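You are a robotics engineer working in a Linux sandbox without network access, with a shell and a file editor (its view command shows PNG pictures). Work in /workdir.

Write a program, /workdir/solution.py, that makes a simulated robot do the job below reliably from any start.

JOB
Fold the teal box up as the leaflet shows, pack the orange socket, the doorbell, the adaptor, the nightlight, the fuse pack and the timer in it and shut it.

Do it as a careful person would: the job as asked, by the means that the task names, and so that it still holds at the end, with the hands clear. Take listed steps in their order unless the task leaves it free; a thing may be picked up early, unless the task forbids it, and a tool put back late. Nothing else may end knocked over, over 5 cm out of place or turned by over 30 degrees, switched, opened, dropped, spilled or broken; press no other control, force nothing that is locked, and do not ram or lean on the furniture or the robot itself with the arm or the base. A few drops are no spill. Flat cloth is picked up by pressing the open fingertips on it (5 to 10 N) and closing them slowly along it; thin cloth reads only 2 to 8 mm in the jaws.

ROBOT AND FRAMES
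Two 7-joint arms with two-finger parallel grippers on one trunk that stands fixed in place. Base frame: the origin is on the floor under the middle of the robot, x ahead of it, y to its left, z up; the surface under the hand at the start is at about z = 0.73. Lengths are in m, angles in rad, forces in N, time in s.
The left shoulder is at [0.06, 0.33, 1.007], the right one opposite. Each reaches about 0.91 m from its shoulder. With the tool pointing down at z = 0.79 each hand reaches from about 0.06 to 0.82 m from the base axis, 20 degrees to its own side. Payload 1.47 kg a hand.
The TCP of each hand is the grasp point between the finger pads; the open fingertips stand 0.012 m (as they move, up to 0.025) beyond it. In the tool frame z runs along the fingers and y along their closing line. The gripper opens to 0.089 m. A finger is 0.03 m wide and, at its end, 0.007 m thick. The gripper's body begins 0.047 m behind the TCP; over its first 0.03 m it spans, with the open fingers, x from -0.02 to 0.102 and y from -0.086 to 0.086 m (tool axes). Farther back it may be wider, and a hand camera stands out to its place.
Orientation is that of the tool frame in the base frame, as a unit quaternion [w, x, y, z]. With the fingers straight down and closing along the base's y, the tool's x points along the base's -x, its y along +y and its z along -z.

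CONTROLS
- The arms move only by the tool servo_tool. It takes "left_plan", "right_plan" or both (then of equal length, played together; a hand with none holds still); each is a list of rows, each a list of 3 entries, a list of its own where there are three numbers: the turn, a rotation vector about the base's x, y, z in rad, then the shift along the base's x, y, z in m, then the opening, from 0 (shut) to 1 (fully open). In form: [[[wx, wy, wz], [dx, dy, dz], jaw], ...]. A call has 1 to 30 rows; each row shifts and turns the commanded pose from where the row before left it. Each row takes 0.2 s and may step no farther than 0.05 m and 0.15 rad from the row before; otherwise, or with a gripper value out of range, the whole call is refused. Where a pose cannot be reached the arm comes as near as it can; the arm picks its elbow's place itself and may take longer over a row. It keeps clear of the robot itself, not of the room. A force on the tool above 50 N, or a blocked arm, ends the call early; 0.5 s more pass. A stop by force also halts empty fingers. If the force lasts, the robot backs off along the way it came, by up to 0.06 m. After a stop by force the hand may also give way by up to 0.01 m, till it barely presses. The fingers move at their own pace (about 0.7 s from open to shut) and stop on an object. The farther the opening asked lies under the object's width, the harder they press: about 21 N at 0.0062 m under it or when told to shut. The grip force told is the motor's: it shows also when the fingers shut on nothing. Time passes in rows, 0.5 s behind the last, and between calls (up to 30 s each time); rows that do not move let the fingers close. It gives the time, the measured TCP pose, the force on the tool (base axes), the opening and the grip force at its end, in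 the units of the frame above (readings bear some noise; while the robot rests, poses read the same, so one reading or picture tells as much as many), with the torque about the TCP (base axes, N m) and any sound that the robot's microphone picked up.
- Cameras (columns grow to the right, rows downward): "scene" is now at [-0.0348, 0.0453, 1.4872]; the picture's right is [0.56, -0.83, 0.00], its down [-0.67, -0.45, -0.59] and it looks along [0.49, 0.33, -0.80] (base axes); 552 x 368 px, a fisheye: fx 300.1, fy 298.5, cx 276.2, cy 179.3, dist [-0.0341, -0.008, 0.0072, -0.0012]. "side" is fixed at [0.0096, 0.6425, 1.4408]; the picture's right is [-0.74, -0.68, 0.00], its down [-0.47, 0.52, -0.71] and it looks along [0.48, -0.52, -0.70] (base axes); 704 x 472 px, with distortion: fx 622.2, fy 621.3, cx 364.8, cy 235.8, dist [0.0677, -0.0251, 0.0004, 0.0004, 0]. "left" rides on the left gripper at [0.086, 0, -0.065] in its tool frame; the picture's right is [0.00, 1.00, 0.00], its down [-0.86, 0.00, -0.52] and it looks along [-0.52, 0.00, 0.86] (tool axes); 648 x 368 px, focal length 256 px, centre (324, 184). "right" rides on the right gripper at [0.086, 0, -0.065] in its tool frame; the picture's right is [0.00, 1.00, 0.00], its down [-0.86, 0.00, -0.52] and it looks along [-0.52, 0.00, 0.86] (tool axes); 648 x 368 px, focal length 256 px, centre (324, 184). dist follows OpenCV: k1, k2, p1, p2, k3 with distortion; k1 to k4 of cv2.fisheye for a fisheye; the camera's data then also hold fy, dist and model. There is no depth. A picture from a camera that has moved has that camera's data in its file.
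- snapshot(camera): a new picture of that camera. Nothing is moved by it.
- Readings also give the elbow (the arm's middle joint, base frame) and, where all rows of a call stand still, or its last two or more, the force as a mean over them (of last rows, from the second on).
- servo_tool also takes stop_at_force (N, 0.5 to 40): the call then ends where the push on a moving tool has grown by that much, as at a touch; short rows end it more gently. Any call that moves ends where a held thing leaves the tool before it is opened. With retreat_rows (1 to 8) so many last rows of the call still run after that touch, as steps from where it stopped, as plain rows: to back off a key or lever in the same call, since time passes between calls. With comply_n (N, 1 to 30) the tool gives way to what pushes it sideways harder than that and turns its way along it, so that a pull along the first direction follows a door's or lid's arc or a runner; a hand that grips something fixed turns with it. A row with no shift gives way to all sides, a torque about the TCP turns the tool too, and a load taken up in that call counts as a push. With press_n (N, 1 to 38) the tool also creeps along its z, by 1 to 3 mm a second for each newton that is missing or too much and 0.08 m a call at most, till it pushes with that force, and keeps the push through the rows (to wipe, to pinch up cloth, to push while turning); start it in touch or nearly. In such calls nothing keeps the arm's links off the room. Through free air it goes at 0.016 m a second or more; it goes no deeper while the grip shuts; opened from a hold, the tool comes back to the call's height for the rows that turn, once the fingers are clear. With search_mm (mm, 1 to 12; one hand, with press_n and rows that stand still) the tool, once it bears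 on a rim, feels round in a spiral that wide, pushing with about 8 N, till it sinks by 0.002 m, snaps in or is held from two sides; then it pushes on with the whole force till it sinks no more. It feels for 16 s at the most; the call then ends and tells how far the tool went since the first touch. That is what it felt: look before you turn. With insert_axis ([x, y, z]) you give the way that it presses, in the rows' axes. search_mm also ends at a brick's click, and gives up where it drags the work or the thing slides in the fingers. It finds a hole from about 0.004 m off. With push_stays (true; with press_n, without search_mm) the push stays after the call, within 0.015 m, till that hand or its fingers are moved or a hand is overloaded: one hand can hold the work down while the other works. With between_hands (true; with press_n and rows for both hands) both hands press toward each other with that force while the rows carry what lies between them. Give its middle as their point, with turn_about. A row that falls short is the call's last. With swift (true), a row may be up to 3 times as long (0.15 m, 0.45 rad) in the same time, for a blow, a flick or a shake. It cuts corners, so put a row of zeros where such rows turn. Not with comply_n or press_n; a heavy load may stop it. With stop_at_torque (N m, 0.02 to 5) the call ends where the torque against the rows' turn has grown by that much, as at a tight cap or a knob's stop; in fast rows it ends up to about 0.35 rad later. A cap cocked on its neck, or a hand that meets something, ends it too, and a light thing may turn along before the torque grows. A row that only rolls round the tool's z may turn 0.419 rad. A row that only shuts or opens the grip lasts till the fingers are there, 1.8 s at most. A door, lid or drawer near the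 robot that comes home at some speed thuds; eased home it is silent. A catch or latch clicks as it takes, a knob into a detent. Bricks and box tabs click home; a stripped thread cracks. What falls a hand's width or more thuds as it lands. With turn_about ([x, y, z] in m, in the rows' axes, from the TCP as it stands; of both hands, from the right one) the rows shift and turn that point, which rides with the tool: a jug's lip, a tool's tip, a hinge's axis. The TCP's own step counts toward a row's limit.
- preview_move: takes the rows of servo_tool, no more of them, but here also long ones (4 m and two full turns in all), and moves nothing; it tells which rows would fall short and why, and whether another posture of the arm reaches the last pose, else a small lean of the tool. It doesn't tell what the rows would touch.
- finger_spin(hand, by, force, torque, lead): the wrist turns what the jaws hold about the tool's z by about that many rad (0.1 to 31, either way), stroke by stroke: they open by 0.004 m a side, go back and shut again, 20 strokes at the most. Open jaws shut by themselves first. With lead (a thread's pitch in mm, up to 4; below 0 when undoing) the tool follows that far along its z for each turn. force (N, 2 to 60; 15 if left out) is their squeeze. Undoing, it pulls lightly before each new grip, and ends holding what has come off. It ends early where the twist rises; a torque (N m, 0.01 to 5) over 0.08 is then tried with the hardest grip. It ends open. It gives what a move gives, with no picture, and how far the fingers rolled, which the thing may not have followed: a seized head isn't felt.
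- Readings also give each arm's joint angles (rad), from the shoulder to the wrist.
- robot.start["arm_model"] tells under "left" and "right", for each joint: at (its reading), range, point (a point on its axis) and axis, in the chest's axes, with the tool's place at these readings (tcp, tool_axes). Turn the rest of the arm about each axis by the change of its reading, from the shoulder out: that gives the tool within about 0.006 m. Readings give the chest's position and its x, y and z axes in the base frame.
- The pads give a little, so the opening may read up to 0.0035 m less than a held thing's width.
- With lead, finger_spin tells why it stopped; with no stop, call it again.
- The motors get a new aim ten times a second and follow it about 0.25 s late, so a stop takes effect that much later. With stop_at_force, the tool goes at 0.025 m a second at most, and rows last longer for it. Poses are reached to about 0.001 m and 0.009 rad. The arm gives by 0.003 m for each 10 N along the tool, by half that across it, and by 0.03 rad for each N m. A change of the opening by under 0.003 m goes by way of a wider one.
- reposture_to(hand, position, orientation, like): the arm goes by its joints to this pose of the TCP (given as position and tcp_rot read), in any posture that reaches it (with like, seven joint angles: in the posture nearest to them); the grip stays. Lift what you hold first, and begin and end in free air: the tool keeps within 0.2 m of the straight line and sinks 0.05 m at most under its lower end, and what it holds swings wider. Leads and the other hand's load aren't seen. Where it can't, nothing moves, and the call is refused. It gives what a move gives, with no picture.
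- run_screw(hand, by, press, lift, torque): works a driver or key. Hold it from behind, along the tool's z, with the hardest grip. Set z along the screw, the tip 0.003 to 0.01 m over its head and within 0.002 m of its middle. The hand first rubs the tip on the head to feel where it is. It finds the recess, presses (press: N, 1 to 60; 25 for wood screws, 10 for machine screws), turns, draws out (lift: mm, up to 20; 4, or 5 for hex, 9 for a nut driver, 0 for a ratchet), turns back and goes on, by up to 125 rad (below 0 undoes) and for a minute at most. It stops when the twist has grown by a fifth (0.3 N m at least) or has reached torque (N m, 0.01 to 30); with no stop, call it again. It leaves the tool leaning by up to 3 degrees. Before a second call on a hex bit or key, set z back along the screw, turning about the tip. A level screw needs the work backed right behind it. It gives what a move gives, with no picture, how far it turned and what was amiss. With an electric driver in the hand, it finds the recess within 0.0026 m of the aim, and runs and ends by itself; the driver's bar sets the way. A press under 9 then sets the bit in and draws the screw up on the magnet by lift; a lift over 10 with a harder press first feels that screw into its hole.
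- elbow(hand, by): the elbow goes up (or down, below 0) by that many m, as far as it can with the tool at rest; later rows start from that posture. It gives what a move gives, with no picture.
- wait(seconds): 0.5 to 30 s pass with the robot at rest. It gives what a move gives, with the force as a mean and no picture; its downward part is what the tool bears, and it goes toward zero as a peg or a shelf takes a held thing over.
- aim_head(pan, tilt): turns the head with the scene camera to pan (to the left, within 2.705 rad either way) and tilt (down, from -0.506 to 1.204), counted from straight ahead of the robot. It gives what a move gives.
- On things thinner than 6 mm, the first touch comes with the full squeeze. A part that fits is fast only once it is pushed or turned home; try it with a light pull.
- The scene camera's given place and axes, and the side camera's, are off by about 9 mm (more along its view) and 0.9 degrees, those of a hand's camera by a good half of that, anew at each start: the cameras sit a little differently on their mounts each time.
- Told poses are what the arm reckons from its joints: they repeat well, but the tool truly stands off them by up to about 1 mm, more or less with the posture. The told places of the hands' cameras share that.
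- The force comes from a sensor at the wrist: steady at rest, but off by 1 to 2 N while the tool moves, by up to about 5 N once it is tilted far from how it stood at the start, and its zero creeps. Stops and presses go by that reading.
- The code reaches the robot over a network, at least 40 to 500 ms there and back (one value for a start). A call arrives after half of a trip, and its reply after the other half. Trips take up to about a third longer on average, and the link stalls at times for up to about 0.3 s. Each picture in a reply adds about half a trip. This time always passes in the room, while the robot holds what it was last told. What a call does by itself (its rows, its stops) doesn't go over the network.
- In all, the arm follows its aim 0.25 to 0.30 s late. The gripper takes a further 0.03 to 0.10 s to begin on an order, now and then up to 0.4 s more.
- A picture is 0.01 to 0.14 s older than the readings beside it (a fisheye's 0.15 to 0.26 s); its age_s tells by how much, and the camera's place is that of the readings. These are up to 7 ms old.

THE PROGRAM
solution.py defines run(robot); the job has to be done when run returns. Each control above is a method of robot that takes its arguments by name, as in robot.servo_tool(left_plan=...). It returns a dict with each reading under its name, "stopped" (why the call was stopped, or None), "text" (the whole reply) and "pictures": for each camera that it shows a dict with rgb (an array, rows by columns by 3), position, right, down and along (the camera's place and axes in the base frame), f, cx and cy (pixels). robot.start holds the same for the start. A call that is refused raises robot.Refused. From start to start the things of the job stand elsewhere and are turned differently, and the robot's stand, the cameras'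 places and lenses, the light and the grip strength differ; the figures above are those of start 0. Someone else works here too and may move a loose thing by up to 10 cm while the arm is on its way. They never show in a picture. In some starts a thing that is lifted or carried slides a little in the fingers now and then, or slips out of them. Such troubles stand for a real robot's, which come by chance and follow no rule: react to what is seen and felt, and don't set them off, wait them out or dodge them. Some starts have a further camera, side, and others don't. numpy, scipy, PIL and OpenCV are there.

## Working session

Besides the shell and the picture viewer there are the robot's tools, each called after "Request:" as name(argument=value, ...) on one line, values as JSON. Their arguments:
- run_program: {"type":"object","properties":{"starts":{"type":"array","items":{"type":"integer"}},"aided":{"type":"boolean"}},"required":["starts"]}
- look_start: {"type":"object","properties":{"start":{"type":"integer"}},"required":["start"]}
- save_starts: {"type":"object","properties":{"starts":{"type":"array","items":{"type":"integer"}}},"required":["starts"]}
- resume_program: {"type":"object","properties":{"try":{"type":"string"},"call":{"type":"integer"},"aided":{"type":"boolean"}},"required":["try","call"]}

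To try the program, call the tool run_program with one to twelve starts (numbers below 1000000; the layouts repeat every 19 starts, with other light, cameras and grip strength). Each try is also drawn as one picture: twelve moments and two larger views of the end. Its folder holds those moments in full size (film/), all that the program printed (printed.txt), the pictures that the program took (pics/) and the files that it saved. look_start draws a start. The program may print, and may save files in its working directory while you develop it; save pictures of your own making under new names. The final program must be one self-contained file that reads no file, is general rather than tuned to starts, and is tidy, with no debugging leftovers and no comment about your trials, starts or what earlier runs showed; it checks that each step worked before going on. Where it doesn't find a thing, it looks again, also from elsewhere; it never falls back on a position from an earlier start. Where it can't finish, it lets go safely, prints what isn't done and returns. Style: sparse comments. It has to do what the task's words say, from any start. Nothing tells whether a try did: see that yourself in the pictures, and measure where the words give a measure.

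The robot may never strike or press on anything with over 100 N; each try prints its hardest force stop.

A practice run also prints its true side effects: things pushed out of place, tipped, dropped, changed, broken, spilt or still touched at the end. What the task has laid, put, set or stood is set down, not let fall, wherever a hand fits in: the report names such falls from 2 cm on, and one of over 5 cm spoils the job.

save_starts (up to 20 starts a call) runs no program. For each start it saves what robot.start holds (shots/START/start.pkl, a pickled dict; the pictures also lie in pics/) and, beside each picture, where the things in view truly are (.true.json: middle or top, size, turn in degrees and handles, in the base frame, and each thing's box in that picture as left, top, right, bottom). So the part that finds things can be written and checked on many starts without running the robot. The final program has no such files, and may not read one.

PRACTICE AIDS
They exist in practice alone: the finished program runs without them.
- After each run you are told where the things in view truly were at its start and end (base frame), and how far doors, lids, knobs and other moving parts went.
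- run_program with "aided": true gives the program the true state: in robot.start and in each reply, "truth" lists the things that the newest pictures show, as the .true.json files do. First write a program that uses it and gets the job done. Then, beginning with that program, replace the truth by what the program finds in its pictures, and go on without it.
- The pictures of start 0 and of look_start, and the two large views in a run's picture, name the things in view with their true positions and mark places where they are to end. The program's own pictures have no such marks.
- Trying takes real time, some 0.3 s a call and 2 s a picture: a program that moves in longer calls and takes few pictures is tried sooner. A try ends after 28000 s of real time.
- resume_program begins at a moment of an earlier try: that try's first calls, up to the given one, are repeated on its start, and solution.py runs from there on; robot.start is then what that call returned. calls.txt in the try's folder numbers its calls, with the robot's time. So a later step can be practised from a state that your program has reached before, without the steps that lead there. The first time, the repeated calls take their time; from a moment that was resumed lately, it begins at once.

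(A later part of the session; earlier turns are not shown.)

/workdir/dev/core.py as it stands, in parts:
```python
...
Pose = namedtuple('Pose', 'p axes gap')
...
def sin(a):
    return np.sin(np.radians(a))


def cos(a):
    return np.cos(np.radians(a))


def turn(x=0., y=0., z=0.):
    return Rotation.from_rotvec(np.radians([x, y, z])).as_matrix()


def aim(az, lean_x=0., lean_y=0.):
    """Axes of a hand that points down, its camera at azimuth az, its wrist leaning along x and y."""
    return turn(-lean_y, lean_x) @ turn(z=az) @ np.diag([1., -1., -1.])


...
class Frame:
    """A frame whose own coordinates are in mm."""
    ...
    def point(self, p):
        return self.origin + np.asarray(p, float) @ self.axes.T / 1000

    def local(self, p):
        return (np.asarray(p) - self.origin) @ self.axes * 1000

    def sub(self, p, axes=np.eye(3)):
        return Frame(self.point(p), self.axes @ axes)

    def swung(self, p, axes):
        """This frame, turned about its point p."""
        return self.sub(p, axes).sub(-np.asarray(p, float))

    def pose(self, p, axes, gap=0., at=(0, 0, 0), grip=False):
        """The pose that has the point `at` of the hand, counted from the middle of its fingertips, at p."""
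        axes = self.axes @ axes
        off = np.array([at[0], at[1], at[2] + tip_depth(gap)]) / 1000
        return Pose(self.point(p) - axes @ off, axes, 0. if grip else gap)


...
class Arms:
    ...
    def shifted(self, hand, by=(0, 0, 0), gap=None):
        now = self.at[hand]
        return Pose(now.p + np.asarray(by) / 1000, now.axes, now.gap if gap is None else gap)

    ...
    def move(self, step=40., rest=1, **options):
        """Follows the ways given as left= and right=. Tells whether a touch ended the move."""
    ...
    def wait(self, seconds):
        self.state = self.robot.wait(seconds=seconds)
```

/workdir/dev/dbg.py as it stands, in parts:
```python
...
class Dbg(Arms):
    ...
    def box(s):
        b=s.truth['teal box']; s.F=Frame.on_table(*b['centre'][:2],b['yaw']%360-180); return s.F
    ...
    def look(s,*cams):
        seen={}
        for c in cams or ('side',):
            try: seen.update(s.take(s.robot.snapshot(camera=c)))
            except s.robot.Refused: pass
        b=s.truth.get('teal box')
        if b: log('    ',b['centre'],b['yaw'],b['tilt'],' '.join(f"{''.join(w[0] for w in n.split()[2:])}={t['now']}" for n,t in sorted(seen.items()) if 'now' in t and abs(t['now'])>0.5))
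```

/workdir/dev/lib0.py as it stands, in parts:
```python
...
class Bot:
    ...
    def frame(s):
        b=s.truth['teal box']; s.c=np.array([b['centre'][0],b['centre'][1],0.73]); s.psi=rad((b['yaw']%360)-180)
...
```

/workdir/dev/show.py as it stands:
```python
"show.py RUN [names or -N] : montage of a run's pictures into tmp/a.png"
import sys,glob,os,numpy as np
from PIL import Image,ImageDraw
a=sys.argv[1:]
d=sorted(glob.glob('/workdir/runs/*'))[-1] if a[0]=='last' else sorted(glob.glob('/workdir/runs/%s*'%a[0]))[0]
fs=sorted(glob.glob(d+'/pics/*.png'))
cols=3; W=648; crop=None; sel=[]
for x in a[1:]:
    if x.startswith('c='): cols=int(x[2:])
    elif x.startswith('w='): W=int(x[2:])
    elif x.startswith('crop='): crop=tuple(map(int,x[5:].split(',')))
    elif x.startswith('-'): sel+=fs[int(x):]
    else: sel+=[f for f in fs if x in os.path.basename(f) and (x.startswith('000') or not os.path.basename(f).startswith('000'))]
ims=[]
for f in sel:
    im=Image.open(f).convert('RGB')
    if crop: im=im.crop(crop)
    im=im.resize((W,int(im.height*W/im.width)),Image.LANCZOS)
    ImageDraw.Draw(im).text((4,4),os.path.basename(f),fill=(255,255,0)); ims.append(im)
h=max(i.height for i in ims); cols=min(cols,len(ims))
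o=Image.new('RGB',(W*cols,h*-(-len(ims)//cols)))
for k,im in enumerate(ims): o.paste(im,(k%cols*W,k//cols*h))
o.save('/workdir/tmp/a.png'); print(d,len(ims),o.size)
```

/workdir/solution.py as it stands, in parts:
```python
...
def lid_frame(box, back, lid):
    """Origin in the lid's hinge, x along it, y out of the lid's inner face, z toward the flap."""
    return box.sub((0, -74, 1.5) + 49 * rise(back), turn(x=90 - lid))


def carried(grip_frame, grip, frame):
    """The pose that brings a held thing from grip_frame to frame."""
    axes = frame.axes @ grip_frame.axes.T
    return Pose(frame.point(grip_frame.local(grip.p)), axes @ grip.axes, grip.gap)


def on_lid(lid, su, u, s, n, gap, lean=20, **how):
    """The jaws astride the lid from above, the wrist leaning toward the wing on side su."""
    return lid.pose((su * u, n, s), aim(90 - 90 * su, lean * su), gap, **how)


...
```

View /workdir/tmp/a.png

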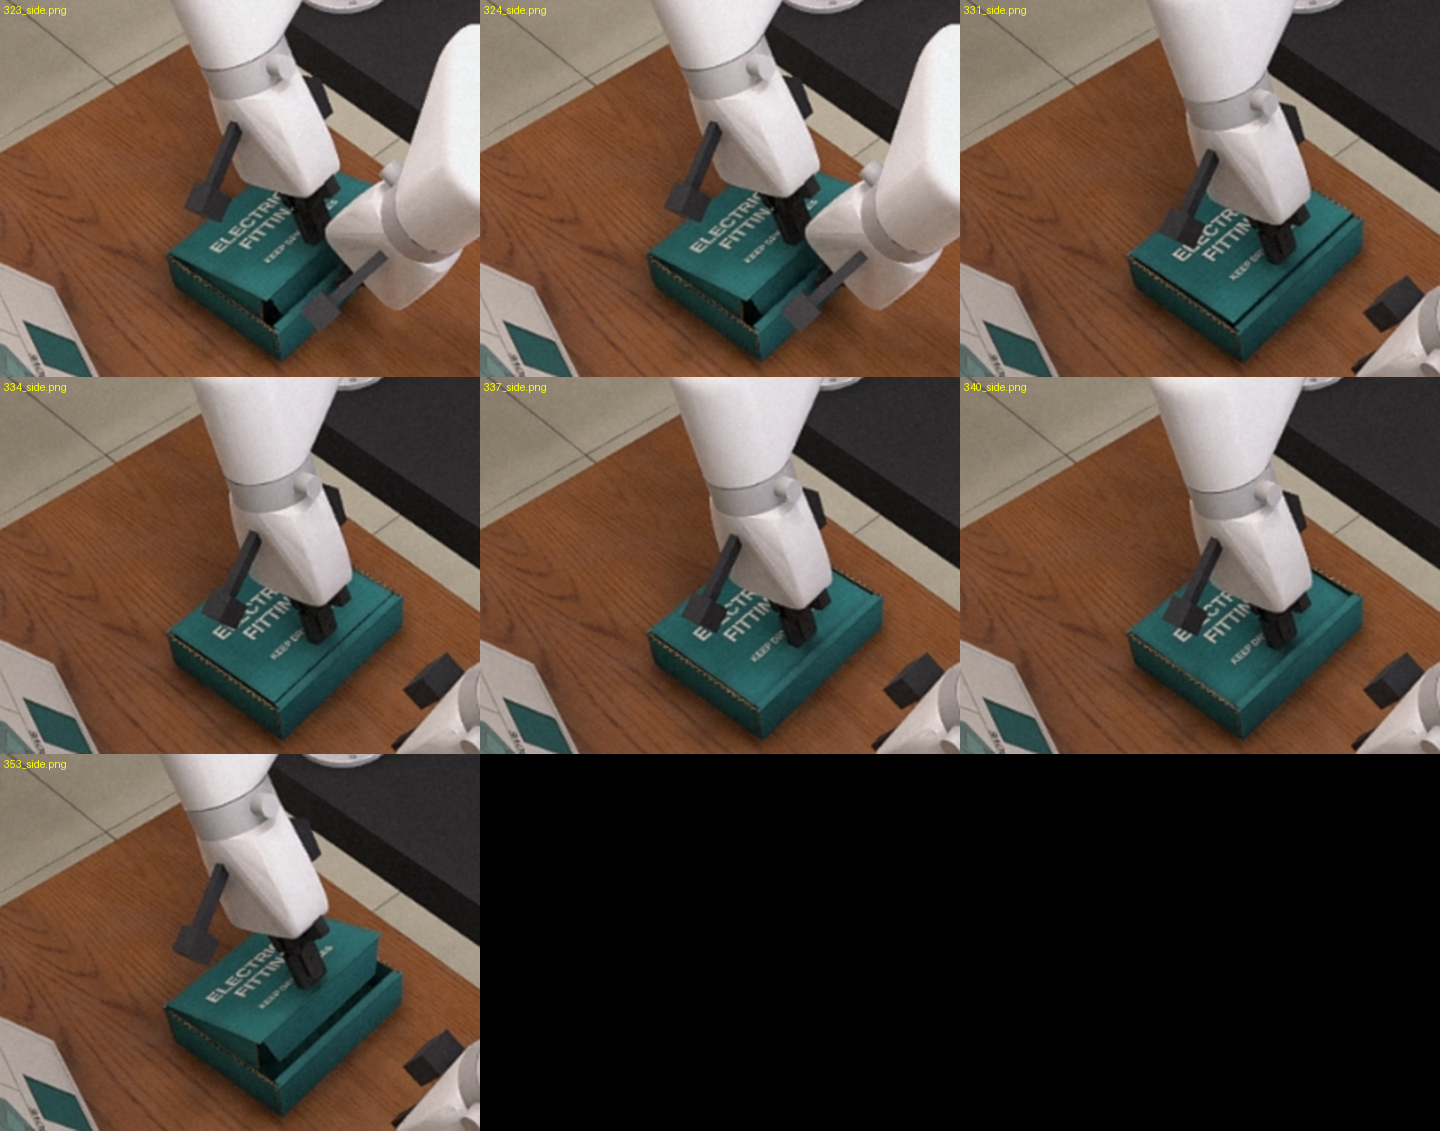

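```bash
cd /workdir
cat > dev/lid.py <<'E'

def rise(e):
    return np.array([0, -cos(e), sin(e)])


def lid_frame(box, back, lid):
    """Origin in the lid's hinge, x along it, y out of the lid's inner face, z toward the flap."""
    return box.sub((0, -74, 1.5) + 49 * rise(back), turn(x=90 - lid))


def flap_frame(lid, angle):
    return lid.sub((0, 0, 138), turn(x=-angle))


def carried(grip_frame, grip, frame):
    """The pose that brings a held thing from grip_frame to frame."""
    axes = frame.axes @ grip_frame.axes.T
    return Pose(frame.point(grip_frame.local(grip.p)), axes @ grip.axes, grip.gap)


def on_lid(lid, su, u, s, n, gap, lean=20, **how):
    """The jaws astride the lid from above, the wrist leaning toward the wing on side su."""
    return lid.pose((su * u, n, s), aim(90 - 90 * su, lean * su), gap, **how)


def lid_grip(lid, su, gap=3, up=0, **how):
    return on_lid(lid, su, 25 + up * 0.364, 123 + up, 0, gap, **how)


def front_grip(box, gap=9, up=0, **how):
    return box.pose((-40 - up * 0.577, 71.5, 24 + up), aim(0, -30), gap, **how)


def take_front(a, box):
    a.move(left=[front_grip(box, 40, 110), front_grip(box, 40, 45)])
    a.move(left=[front_grip(box, 40), front_grip(box, 20), front_grip(box, grip=True)], step=20, rest=3, tag='front')


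def leave_front(a, box):
    a.move(left=[front_grip(box, 36)] * 4 + [front_grip(box, 36, 45)], step=20, rest=0)


def fold_wing(a, lid, hand, su, gap=21, hold=15):
    def held(angle, gap, up=0, **how):
        wing = lid.swung((87 * su, 0, 0), turn(z=su * angle))
        return on_lid(wing, su, 87 + 25 + up * 0.364, 96 + up, 0, gap, **how)

    def fork(u, n, behind, up=0):
        return on_lid(lid, su, u + 13, 96 + up, (n - behind) / 2, n + behind, 38)

    def push(angle):
        return fork(87 + 32 * cos(angle), 32 * sin(angle) + 1.5, 6)
    a.move(**{hand: [held(0, 36, 100), held(0, 36)]}, step=25, tag='astride')
    a.move(**{hand: [held(0, 20), held(0, 3, grip=True)]}, rest=3, tag='pinch')
    a.move(**{hand: [held(t, 3, grip=True) for t in range(7, 113, 7)]}, rest=2, tag='112'); a.look('side', hand)
    a.move(**{hand: [held(t, 3, grip=True) for t in range(106, 57, -6)]}, tag='60')
    a.move(**{hand: [held(58, 16)] * 3 + [held(58, 16, 55), fork(135, 25, 9, 55)]}, tag='out'); a.look(hand)
    a.move(**{hand: fork(128, 25, 9)}, tag='beside')
    a.move(**{hand: [fork(100, 26, 8)] + [push(t) for t in (90, 105, 120, 132, 142)]}, step=8, rest=2, tag='142'); a.look('side', hand)
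    a.move(**{hand: [fork(54, gap - 2, 2), fork(49, gap - 2, 2)]}, step=8, rest=3, tag='max'); a.look('side', hand)
    a.wait(hold)
    a.move(**{hand: [push(t) for t in (142, 132, 120, 105, 90)] + [fork(112, 27, 9), fork(130, 27, 9, 100)]}, step=15, tag='back'); a.look('side', hand)


def take_lid(a, lid, hand, su, gap=40):
    a.move(**{hand: [lid_grip(lid, su, gap, 100), lid_grip(lid, su, gap, 70)]}, tag='over lid')
    a.move(**{hand: lid_grip(lid, su, gap)}, step=20)
    a.move(**{hand: [lid_grip(lid, su, g) for g in np.arange(gap - 12, 8, -12)] + [lid_grip(lid, su, grip=True)]}, rest=4, tag='shut')


def leave_lid(a, lid, hand, su):
    a.move(**{hand: [lid_grip(lid, su, 20), lid_grip(lid, su, 40)]}, rest=2, tag='open')
    a.move(**{hand: lid_grip(lid, su, 40, 100)})


def fold_wings(a, box, x):
    rest = lid_frame(box, 44, 51)
    take_lid(a, rest, 'right', 1, 70)
    grip = a.at['right']
    leave_front(a, box)
    a.move(left=box.pose((-60, 250, 250), aim(0)), tag='away')
    way = [lid_frame(box.sub((0, 0, t * 0.7)).swung((0, 76, 0), turn(x=-t)), 44, 51) for t in (0, 5, 13, 26, 39)]
    start = way[-1].origin
    way += [Frame(start + k * ((x, 0, start[2]) - start), turn(z=box.yaw * (1 - k) - 90 * k)) for k in (.25, .5, .75, 1)]
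    a.move(right=[carried(rest, grip, f) for f in way], tag='carry')
    a.F = lid = way[-1]
    fold_wing(a, lid, 'left', -1)
    take_lid(a, lid, 'left', -1)
    leave_lid(a, lid, 'right', 1)
    fold_wing(a, lid, 'right', 1)
    take_lid(a, lid, 'right', 1)
    leave_lid(a, lid, 'left', -1)
    a.F = box
    a.move(left=box.pose((-60, 250, 300), aim(0)))
    a.move(right=[carried(rest, grip, f) for f in way[::-1]], tag='carry back')
    take_front(a, box)
    leave_lid(a, rest, 'right', 1)


def fold_flap(a, box, most=115):
    def held(angle, gap=3, r=10, **how):
        k = angle / most
        return flap_frame(lid_frame(box, 44 - 11 * k, 51 - 5 * k), angle).pose((0, 0, r), aim(0), gap, **how)
    a.move(right=[held(0, 60, 70), held(0, 60)], step=20)
    a.move(right=[held(0, g) for g in (45, 30, 15)] + [held(0, grip=True)], rest=3, tag='pinch')
    a.move(right=[held(t, grip=True) for t in np.linspace(0, most, 20)], rest=5, tag='roll'); a.look('right')
    a.move(right=[held(t, grip=True) for t in np.linspace(most, 60, 10)])
    a.move(right=[held(60, 40)] * 4 + [held(60, 40, 70)], step=20); a.look('right', 'side')


def shut_lid(a, box):
    def push(e, gap, lean=-40):
        lid = lid_frame(box, np.interp(e, [30, 105], [25, 90]), e)
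        return box.pose(box.local(lid.point((0, -1.5, 70))), aim(0, 0, lean), gap,
                        at=(0, -gap / 2 - 3.5 - 3.5 * np.tanh((180 + lean - e) / 10), 0))

    def brace(open_by):
        top, foot = box.local(lid_frame(box, 88, 180 - open_by).point((0, -1.5, 70))), np.array([0, -77, 28])
        d = top - foot
        return box.pose((top + foot) / 2, aim(0, 0, -np.degrees(np.arctan2(d[2], d[1]))), np.linalg.norm(d))

    def tuck(open_by, angle):
        flap = flap_frame(lid_frame(box, 86, 180 - open_by), angle)
        return box.pose(box.local(flap.point((0, -1.5, 20))), aim(0, 0, 45), at=(0, 7, 0))
    a.move(right=[box.pose((0, -300, 200), aim(0, 0, -40), 30), box.pose((0, -290, 70), aim(0, 0, -40), 30)], tag='behind')
    a.move(right=[push(e, 30) for e in range(30, 111, 8)], step=15, tag='110'); a.look('right', 'side')
    leave_front(a, box)
    a.move(left=[box.pose((-50, 130, 110), aim(0, 0, 20)), box.pose((0, 150, 100), aim(0, 0, 45))]); a.look('right', 'left')
    a.move(right=[push(e, np.interp(e, [110, 140], [30, 87]), np.interp(e, [110, 150], [-40, -34])) for e in range(113, 152, 3)], tag='150'); a.look('right', 'left', 'side')
    a.move(right=[brace(24)], step=5, tag='brace'); a.look('right', 'left')
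    a.move(left=[tuck(24, 20), tuck(24, 50)], step=15, tag='50'); a.look('left')
    for t in (80, 100, 120):
        a.move(left=[tuck(24, t - 10), tuck(24, t)], step=4, tag=f'f{t}'); a.look('left', 'right')
    a.move(left=[tuck(t, 120) for t in range(22, 12, -2)], right=[brace(t + 1) for t in range(22, 12, -2)], tag='in'); a.look('left', 'right', 'side')
    a.move(left=[a.shifted('left', box.axes @ (0, 25, 4)), a.shifted('left', box.axes @ (0, 80, 30))], step=6, tag='off'); a.look('left', 'right')
    a.move(right=[brace(t) for t in (12, 9, 6, 4, 2, 0, -2)], rest=2, tag='home'); a.look('left', 'right', 'side')
    a.wait(20)
    a.move(right=[a.shifted('right', box.axes @ (0, -12, 20)), a.shifted('right', box.axes @ (0, -40, 100))], step=10, tag='clear'); a.look('left', 'right', 'side')
    a.wait(30); a.look('left', 'right', 'side')
E
cat > dev/e1.py <<'E'
def run(robot):
    a=Dbg(robot); a.look('side'); box=a.box()
    a.move(left=[a.shifted('left',gap=40)]*3+[a.shifted('left',(0,0,60),40)],right=box.pose((0,-300,170),aim(0,0,-40)))
    take_front(a,box)
    fold_wings(a,box,0.38)
    fold_flap(a,box)
    shut_lid(a,box)
E
dev/mk dev/lid.py dev/e1.py
```

```text
(no output)
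```

Request:
resume_program(try="025_start9", call=174, aided=true)

```text
start 9: the program ran to its end; ended at 688 s after 120 calls; force stops 0; side effects: pk box flap is still touched; picture: runs/032_start9/film.png
truly, at the start (base frame, m): teal box middle [0.422, -0.035, 0.731], turned -175.0 degrees; orange socket middle [0.419, 0.262, 0.74], turned -180.0 degrees; teal box inside top [0.422, -0.037, 0.733], turned -175.0 degrees; doorbell middle [0.429, 0.384, 0.74], turned -91.0 degrees; adaptor middle [0.618, 0.311, 0.74], turned -179.0 degrees; nightlight middle [0.321, 0.336, 0.74], turned 120.0 degrees; fuse pack middle [0.469, 0.206, 0.74], turned -88.0 degrees; timer middle [0.543, 0.212, 0.74], turned 88.0 degrees; teal box left side middle [0.538, -0.025, 0.731], turned to 0.0 degrees (shut 90.0, open 0.0); teal box front wall middle [0.413, 0.063, 0.731], turned to -0.0 degrees (shut 90.0, open 0.0); teal box back wall middle [0.431, -0.133, 0.731], turned to -0.0 degrees (shut 90.0, open 0.0); teal box left front ear middle [0.529, 0.075, 0.731], turned to -0.0 degrees (shut 90.0, open 0.0); teal box left back ear middle [0.546, -0.122, 0.731], turned to 0.0 degrees (shut 90.0, open 0.0); teal box wall top middle [0.411, 0.091, 0.731], turned to -0.0 degrees (shut 90.0, open 0.0); teal box inner wall middle [0.408, 0.118, 0.731], turned to -0.0 degrees (shut 90.0, open 0.0); teal box right side middle [0.306, -0.045, 0.731], turned to 0.0 degrees (shut 90.0, open 0.0)
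truly, at the end (base frame, m): teal box middle [0.391, 0.116, 0.731], turned -173.0 degrees; orange socket middle [0.419, 0.262, 0.74], turned -180.0 degrees; teal box inside top [0.391, 0.114, 0.733], turned -173.0 degrees; doorbell middle [0.429, 0.384, 0.74], turned -91.0 degrees; adaptor middle [0.618, 0.311, 0.74], turned -179.0 degrees; nightlight middle [0.321, 0.336, 0.74], turned 120.0 degrees; fuse pack middle [0.469, 0.219, 0.74], turned -83.0 degrees; timer middle [0.543, 0.212, 0.74], turned 88.0 degrees; teal box lid flap middle [0.413, -0.064, 0.897], turned to 61.8 degrees (shut 90.0, open 0.0); teal box wall top middle [0.382, 0.186, 0.781], turned to 82.0 degrees (shut 90.0, open 0.0); teal box inner wall middle [0.383, 0.182, 0.757], turned to 97.1 degrees (shut 90.0, open 0.0); teal box front wall middle [0.382, 0.19, 0.756], turned to 89.5 degrees (shut 90.0, open 0.0); teal box lid middle [0.409, -0.032, 0.823], turned to 7.1 degrees (shut 90.0, open 0.0); teal box left side middle [0.482, 0.127, 0.756], turned to 89.0 degrees (shut 90.0, open 0.0); teal box left front ear middle [0.444, 0.194, 0.757], turned to 89.6 degrees (shut 90.0, open 0.0); teal box left back ear middle [0.463, 0.057, 0.756], turned to 96.5 degrees (shut 90.0, open 0.0)
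truly, parts that move: teal box left side turns from 90 (shut) to 0 (open) degrees: 0 at the start, 0 to 89.4 on the way, 89 at the end; teal box front wall turns from 90 (shut) to 0 (open) degrees: -0 at the start, -0 to 90 on the way, 89.5 at the end; teal box back wall turns from 90 (shut) to 0 (open) degrees: -0 at the start, -0 to 90.8 on the way, 46.7 at the end; teal box left front ear turns from 90 (shut) to 0 (open) degrees: -0 at the start, -0 to 89.6 on the way, 89.6 at the end; teal box left back ear turns from 90 (shut) to 0 (open) degrees: 0 at the start, 0 to 97 on the way, 96.5 at the end; teal box wall top turns from 90 (shut) to 0 (open) degrees: -0 at the start, -0 to 82.4 on the way, 82 at the end; teal box inner wall turns from 90 (shut) to 0 (open) degrees: -0 at the start, -0 to 98.2 on the way, 97.1 at the end; teal box right side turns from 90 (shut) to 0 (open) degrees: 0 at the start, 0 to 89.6 on the way, 89.2 at the end
```

```bash
cd /workdir && dev/L 200 | sed 's/ \(fw\|iw\|ls\|rs\|wt\|lbe\|rbe\|lfe\|rfe\)=[0-9.]*//g' | head -120; python3 dev/show.py last side c=5 w=360 crop=60,0,480,330
```

```text
 [0.421, -0.032, 0.732] -174.0 0 l=6.8 lf=1.2
[420.0] |l [-1.2 71. 102.1] e[-0.5 0.2 -0.1] F[-0.3 0.4 -0.1] gap 39.6 |r [-0.4 -315.9 189.2] e[-0.4 -0.3 0.6] F[-0.2 0.1 -0.7] gap 0.0
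[422.1] |l [-78.7 72.1 88.9] e[-0.8 0.6 -0.8] F[-0.3 0.3 0.3] gap 39.6
[424.9] front |l [-53.5 71.8 45.1] e[-1.1 0.3 -0.4] F[0.4 0.6 0.3] gap 9.6
[426.8] over lid |r [56.2 -241.3 199.3] e[-0.6 0.3 0.3] F[-0.4 0.2 -0.6] gap 70.5
[428.4] |r [31.6 -198.7 145.8] e[0.3 -1.1 1.2] F[0.5 -1.5 0.9] gap 70.5
[431.9] shut |r [33.7 -200.7 149.6] e[0.3 0.4 0.6] F[-0.7 0.7 -0.5] gap 3.3
[434.2] |l [-79.3 71.7 89.2] e[-1.3 0.2 -0.8] F[0.3 0.7 -0.1] gap 35.7
[436.4] away |l [-61.5 249.9 273.2] e[-1.5 -0.1 -1.1] F[-0.4 0.2 0.1] gap 0.0
[442.1] carry |r [-42. 3.2 317.5] e[-1.1 0.3 -0. ] F[-0.1 0. -0.9] gap 2.7
[446.6] astride |l [-120.1 -1.5 118.3] e[0.2 -1.5 -0.5] F[-0.4 0.2 -0.1] gap 36.0
[448.7] pinch |l [-120.2 -1.5 118.4] e[0.2 -1.5 -0.6] F[-0.4 0.4 -0.3] gap 2.7
[457.1] 112 |l [-74.6 30.1 117.7] e[-0.1 -0.8 -1.3] F[-3.1 -0.2 0.4] gap 3.3
 [0.434, 0.0, 0.798] 90.0 47 bw=39.0 l=4.0 rlw=111.7
[460.2] 60 |l [-104.5 26.5 117.9] e[0.2 -1.8 -1.1] F[-1.3 -0.1 0.1] gap 2.7
[464.6] out |l [-163.4 6.3 168.9] e[-0.4 -1.7 -1.3] F[0.1 -0. 0.3] gap 33.9
 [0.432, 0.002, 0.798] 90.0 47 bw=38.9 l=4.0 rlw=58.2
[466.1] beside |l [-156.3 6.6 113.7] e[-0.3 -1.4 -1.5] F[-0.2 -0.1 0.3] gap 33.9
[469.4] 142 |l [-92.2 7.2 114. ] e[-2.1 -0.4 -1.5] F[-4. 1.2 -0.7] gap 27.3
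 [0.432, 0.001, 0.797] 90.0 47 bw=38.9 l=4.0 rlw=136.3
[471.5] max |l [-77.8 7.6 114.9] e[-0.4 -0.9 -0.8] F[-1.7 1.1 0.2] gap 21.9
 [0.431, 0.001, 0.797] 90.0 48 bw=38.8 l=3.9 rlw=154.1
[491.2] back |l [-158.5 7.2 213.8] e[-0.6 -1.8 -1.3] F[-0.1 0. 0.4] gap 36.0
 [0.431, 0.001, 0.797] 90.0 48 bw=38.6 l=3.9 rlw=87.2
[493.2] over lid |l [-58.6 -2. 214.3] e[0. -2. -1.1] F[-0.3 -0.4 0.2] gap 39.9
[494.9] |l [-33.4 -1.6 144.2] e[-0.2 -1.6 -1.2] F[-0.4 -0.1 0.4] gap 39.9
[497.6] shut |l [-33.5 -1.4 144.7] e[-0.1 -1.4 -1.3] F[-0.2 1.8 1.2] gap 3.3
[499.3] open |r [33.9 -1. 145.8] e[0.7 -1. 0.4] F[-0.1 0.1 -0.3] gap 39.9
[500.8] |r [69.7 -0.9 245.3] e[0.1 -0.9 -0.1] F[-0.1 -0.1 -0.6] gap 39.9
[503.5] astride |r [120.6 -0.6 118.6] e[0.3 -0.6 -0.2] F[0.1 0.2 -0.2] gap 36.0
[505.6] pinch |r [120.6 -0.9 118.7] e[0.2 -0.9 -0.3] F[-0.2 -1.1 0.3] gap 3.3
[513.7] 112 |r [74.5 30.2 119.3] e[0. -0.7 0.3] F[0.2 -0.2 -0.2] gap 3.3
 [0.431, 0.002, 0.796] 90.0 48 bw=38.5 llw=111.0 l=4.0 rlw=87.1
[516.8] 60 |r [105. 27. 119.] e[0.3 -1.3 -0. ] F[-0.4 -0.9 -0.2] gap 2.7
[521.3] out |r [163.5 7.6 169.6] e[0.5 -0.4 -0.6] F[-0.2 -0.2 -0.4] gap 33.9
 [0.43, 0.001, 0.796] 90.0 48 bw=38.5 llw=57.6 l=4.0 rlw=87.1
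[522.8] beside |r [156.6 6.9 114.7] e[0.6 -1.1 -0.5] F[-0. -0.2 -0.2] gap 33.9
[526.0] 142 |r [91.9 7.6 114.7] e[1.8 -0. -0.8] F[4. 0.7 -0.7] gap 27.3
 [0.429, 0.004, 0.796] 90.0 48 bw=38.4 llw=132.7 l=4.0 rlw=87.1
[528.1] max |r [78.2 7.8 115.1] e[0.8 -0.7 -0.6] F[3.7 -0.4 -0.2] gap 21.9
 [0.43, 0.004, 0.795] 90.0 48 bw=38.3 llw=150.6 l=3.8 rlw=87.1
[547.8] back |r [158.7 8.3 214.3] e[0.8 -0.7 -0.8] F[0.1 -0.4 -0.5] gap 36.0
 [0.429, 0.002, 0.796] 90.0 48 bw=38.2 llw=73.0 l=3.9 lf=-0.6 rlw=87.1
[549.9] over lid |r [58.9 -0.9 214.7] e[0.3 -0.9 -0.7] F[0.1 0.7 -0.2] gap 39.9
[551.6] |r [33.1 -0.9 144.8] e[-0.1 -0.9 -0.6] F[0.1 0.1 -0.1] gap 39.9
[554.3] shut |r [33.5 -1.1 145.5] e[0.1 -1.1 -0.5] F[1.8 -2.1 0.9] gap 2.7
[556.0] open |l [-33.5 -2. 143.8] e[-0.3 -2. -1.6] F[-0.3 -0.4 0.3] gap 39.9
[557.5] |l [-70.1 -1.8 244.4] e[-0.5 -1.8 -1. ] F[-0.2 -0.3 0.2] gap 39.9
[560.9] |l [-60.7 249.9 323.1] e[-0.7 -0.1 -1.2] F[-0.1 0.6 -0.1] gap 0.0
[566.8] carry back |r [32.8 -201.2 148.5] e[-0.5 -0.1 -0.5] F[0.2 -0. 0.3] gap 3.3
[569.5] |l [-79.5 71.4 88.5] e[-1.6 -0.1 -1.2] F[-0.2 0.9 0. ] gap 39.9
[572.2] front |l [-53.8 72.4 44. ] e[-1.4 0.9 -1.5] F[-0.5 3.8 0.7] gap 9.6
[573.9] open |r [32.3 -201.2 147.5] e[-0.8 -0.4 -1.1] F[-0.2 0.1 -1. ] gap 39.9
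[575.4] |r [69.1 -263.9 226. ] e[-0.5 -0.2 -0.3] F[-0.7 -0. -0.6] gap 39.9
[577.7] |r [-0.7 -215.2 166.8] e[-0.7 0.3 0.1] F[-0.4 -0.3 -0.5] gap 60.0
[580.4] pinch |r [-0.7 -218.2 169. ] e[-0.7 -0.4 -0.6] F[-0.3 0.3 -0.8] gap 2.7
[586.1] roll |r [-0.9 -178.9 138.4] e[-0.9 -0.5 -0.3] F[1.9 -2.2 2.9] gap 3.3
 [0.419, -0.032, 0.732] -174.0 0 llw=73.1 l=7.8 lf=116.0 rlw=87.1
[589.2] |r [-0.4 -193.3 168.1] e[-0.4 -0.1 0.3] F[0.9 -1.1 0.3] gap 2.7
[591.7] |r [-0.9 -174.8 224. ] e[-0.9 -0.3 -0.1] F[0.6 -0.2 -0.2] gap 39.9
 [0.419, -0.032, 0.732] -174.0 0 l=6.7 lf=60.5 rlw=87.1
[595.3] behind |r [-1.3 -306.4 88. ] e[-1.3 -0.6 -0.9] F[0.1 0.1 -0.4] gap 30.0
[601.4] 110 |r [-0.8 -84.4 121. ] e[-0.8 -0.2 -0.6] F[0.2 -1.4 0. ] gap 29.7
 [0.419, -0.031, 0.732] -174.0 0 bw=90.8 l=17.2 lf=62.0 rlw=87.1
[604.1] |l [-79.4 71.5 89.2] e[-1.3 -0. -0.8] F[-0. 0.8 -0.3] gap 35.7
[606.8] |l [-0.8 166.7 116.1] e[-0.8 -0.5 -1.1] F[0.2 0.5 0.1] gap 0.0
 [0.397, 0.067, 0.731] -170.0 0 llw=73.1 l=7.8 lf=62.0 rlw=87.0
[610.7] 150 |r [-2.1 -60.2 71.4] e[-2.1 -0.3 -1.2] F[0. 0.1 -0.6] gap 87.3
 [0.393, 0.099, 0.731] -170.0 0 bw=57.5 l=8.3 lf=61.9
[613.1] brace |r [-2.1 -54. 64.7] e[-2.1 -0.3 -0.5] F[-0. -0.2 -0.6] gap 83.1
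 [0.392, 0.1, 0.731] -170.0 0 bw=56.4 l=8.2 lf=61.8
[615.8] 50 |l [-1.1 89.4 110.4] e[-1.1 0. -0.9] F[-0.2 0.5 0.3] gap 0.0
 [0.392, 0.1, 0.731] -171.0 0 bw=56.3 llw=73.1 l=8.2 lf=61.8 rlw=87.0
[617.5] f80 |l [-1.2 83.6 102. ] e[-1.2 0.4 -1. ] F[-0.2 0.2 0.2] gap 0.0
 [0.392, 0.1, 0.731] -171.0 0 bw=56.3 llw=73.1 l=8.2 lf=61.8 rlw=87.0
[619.1] f100 |l [-1.1 77. 98.5] e[-1.1 -0. -1.2] F[-0.1 0.1 -0.1] gap 0.0
 [0.392, 0.1, 0.731] -171.0 0 bw=56.3 llw=73.1 l=8.2 lf=61.8 rlw=87.0
[620.8] f120 |l [-1.2 70.2 97.1] e[-1.2 0. -1.6] F[-0.2 0.3 0. ] gap 0.0
 [0.392, 0.1, 0.731] -171.0 0 bw=56.3 llw=73.1 l=8.2 lf=61.8 rlw=87.0
[623.6] in |l [-0.9 74.1 75.3] e[-0.9 -0.4 -1. ] F[-0.2 0.4 0.5] gap 0.0 |r [-1.3 -50.4 61.5] e[-1.3 0.3 -0.5] F[-0.5 -0.3 -0.6] gap 80.4
 [0.392, 0.102, 0.731] -171.0 0 bw=59.4 llw=73.1 l=8.5 rlw=87.0
[628.3] off |l [-1.3 155.2 105.9] e[-1.3 0.7 -0.4] F[0.1 0.1 -0.3] gap 0.0
 [0.392, 0.103, 0.731] -171.0 0 bw=59.1 llw=73.2 l=8.5
[631.2] home |r [-1.7 -46. 54.4] e[-1.7 0.3 -0.8] F[-0.2 -0.1 -0.7] gap 74.4
 [0.391, 0.115, 0.732] -173.0 0 bw=60.8 l=8.6
[655.7] clear |r [-2. -87. 155.2] e[-2. -0.7 0. ] F[-0.3 -0.2 -0.4] gap 74.4
 [0.391, 0.115, 0.731] -173.0 0 bw=46.7 l=7.1 lf=61.8
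 [0.391, 0.116, 0.731] -173.0 0 l=7.1 lf=61.8
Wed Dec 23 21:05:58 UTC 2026
/workdir/runs/032_start9 17 (1800, 1128)
```

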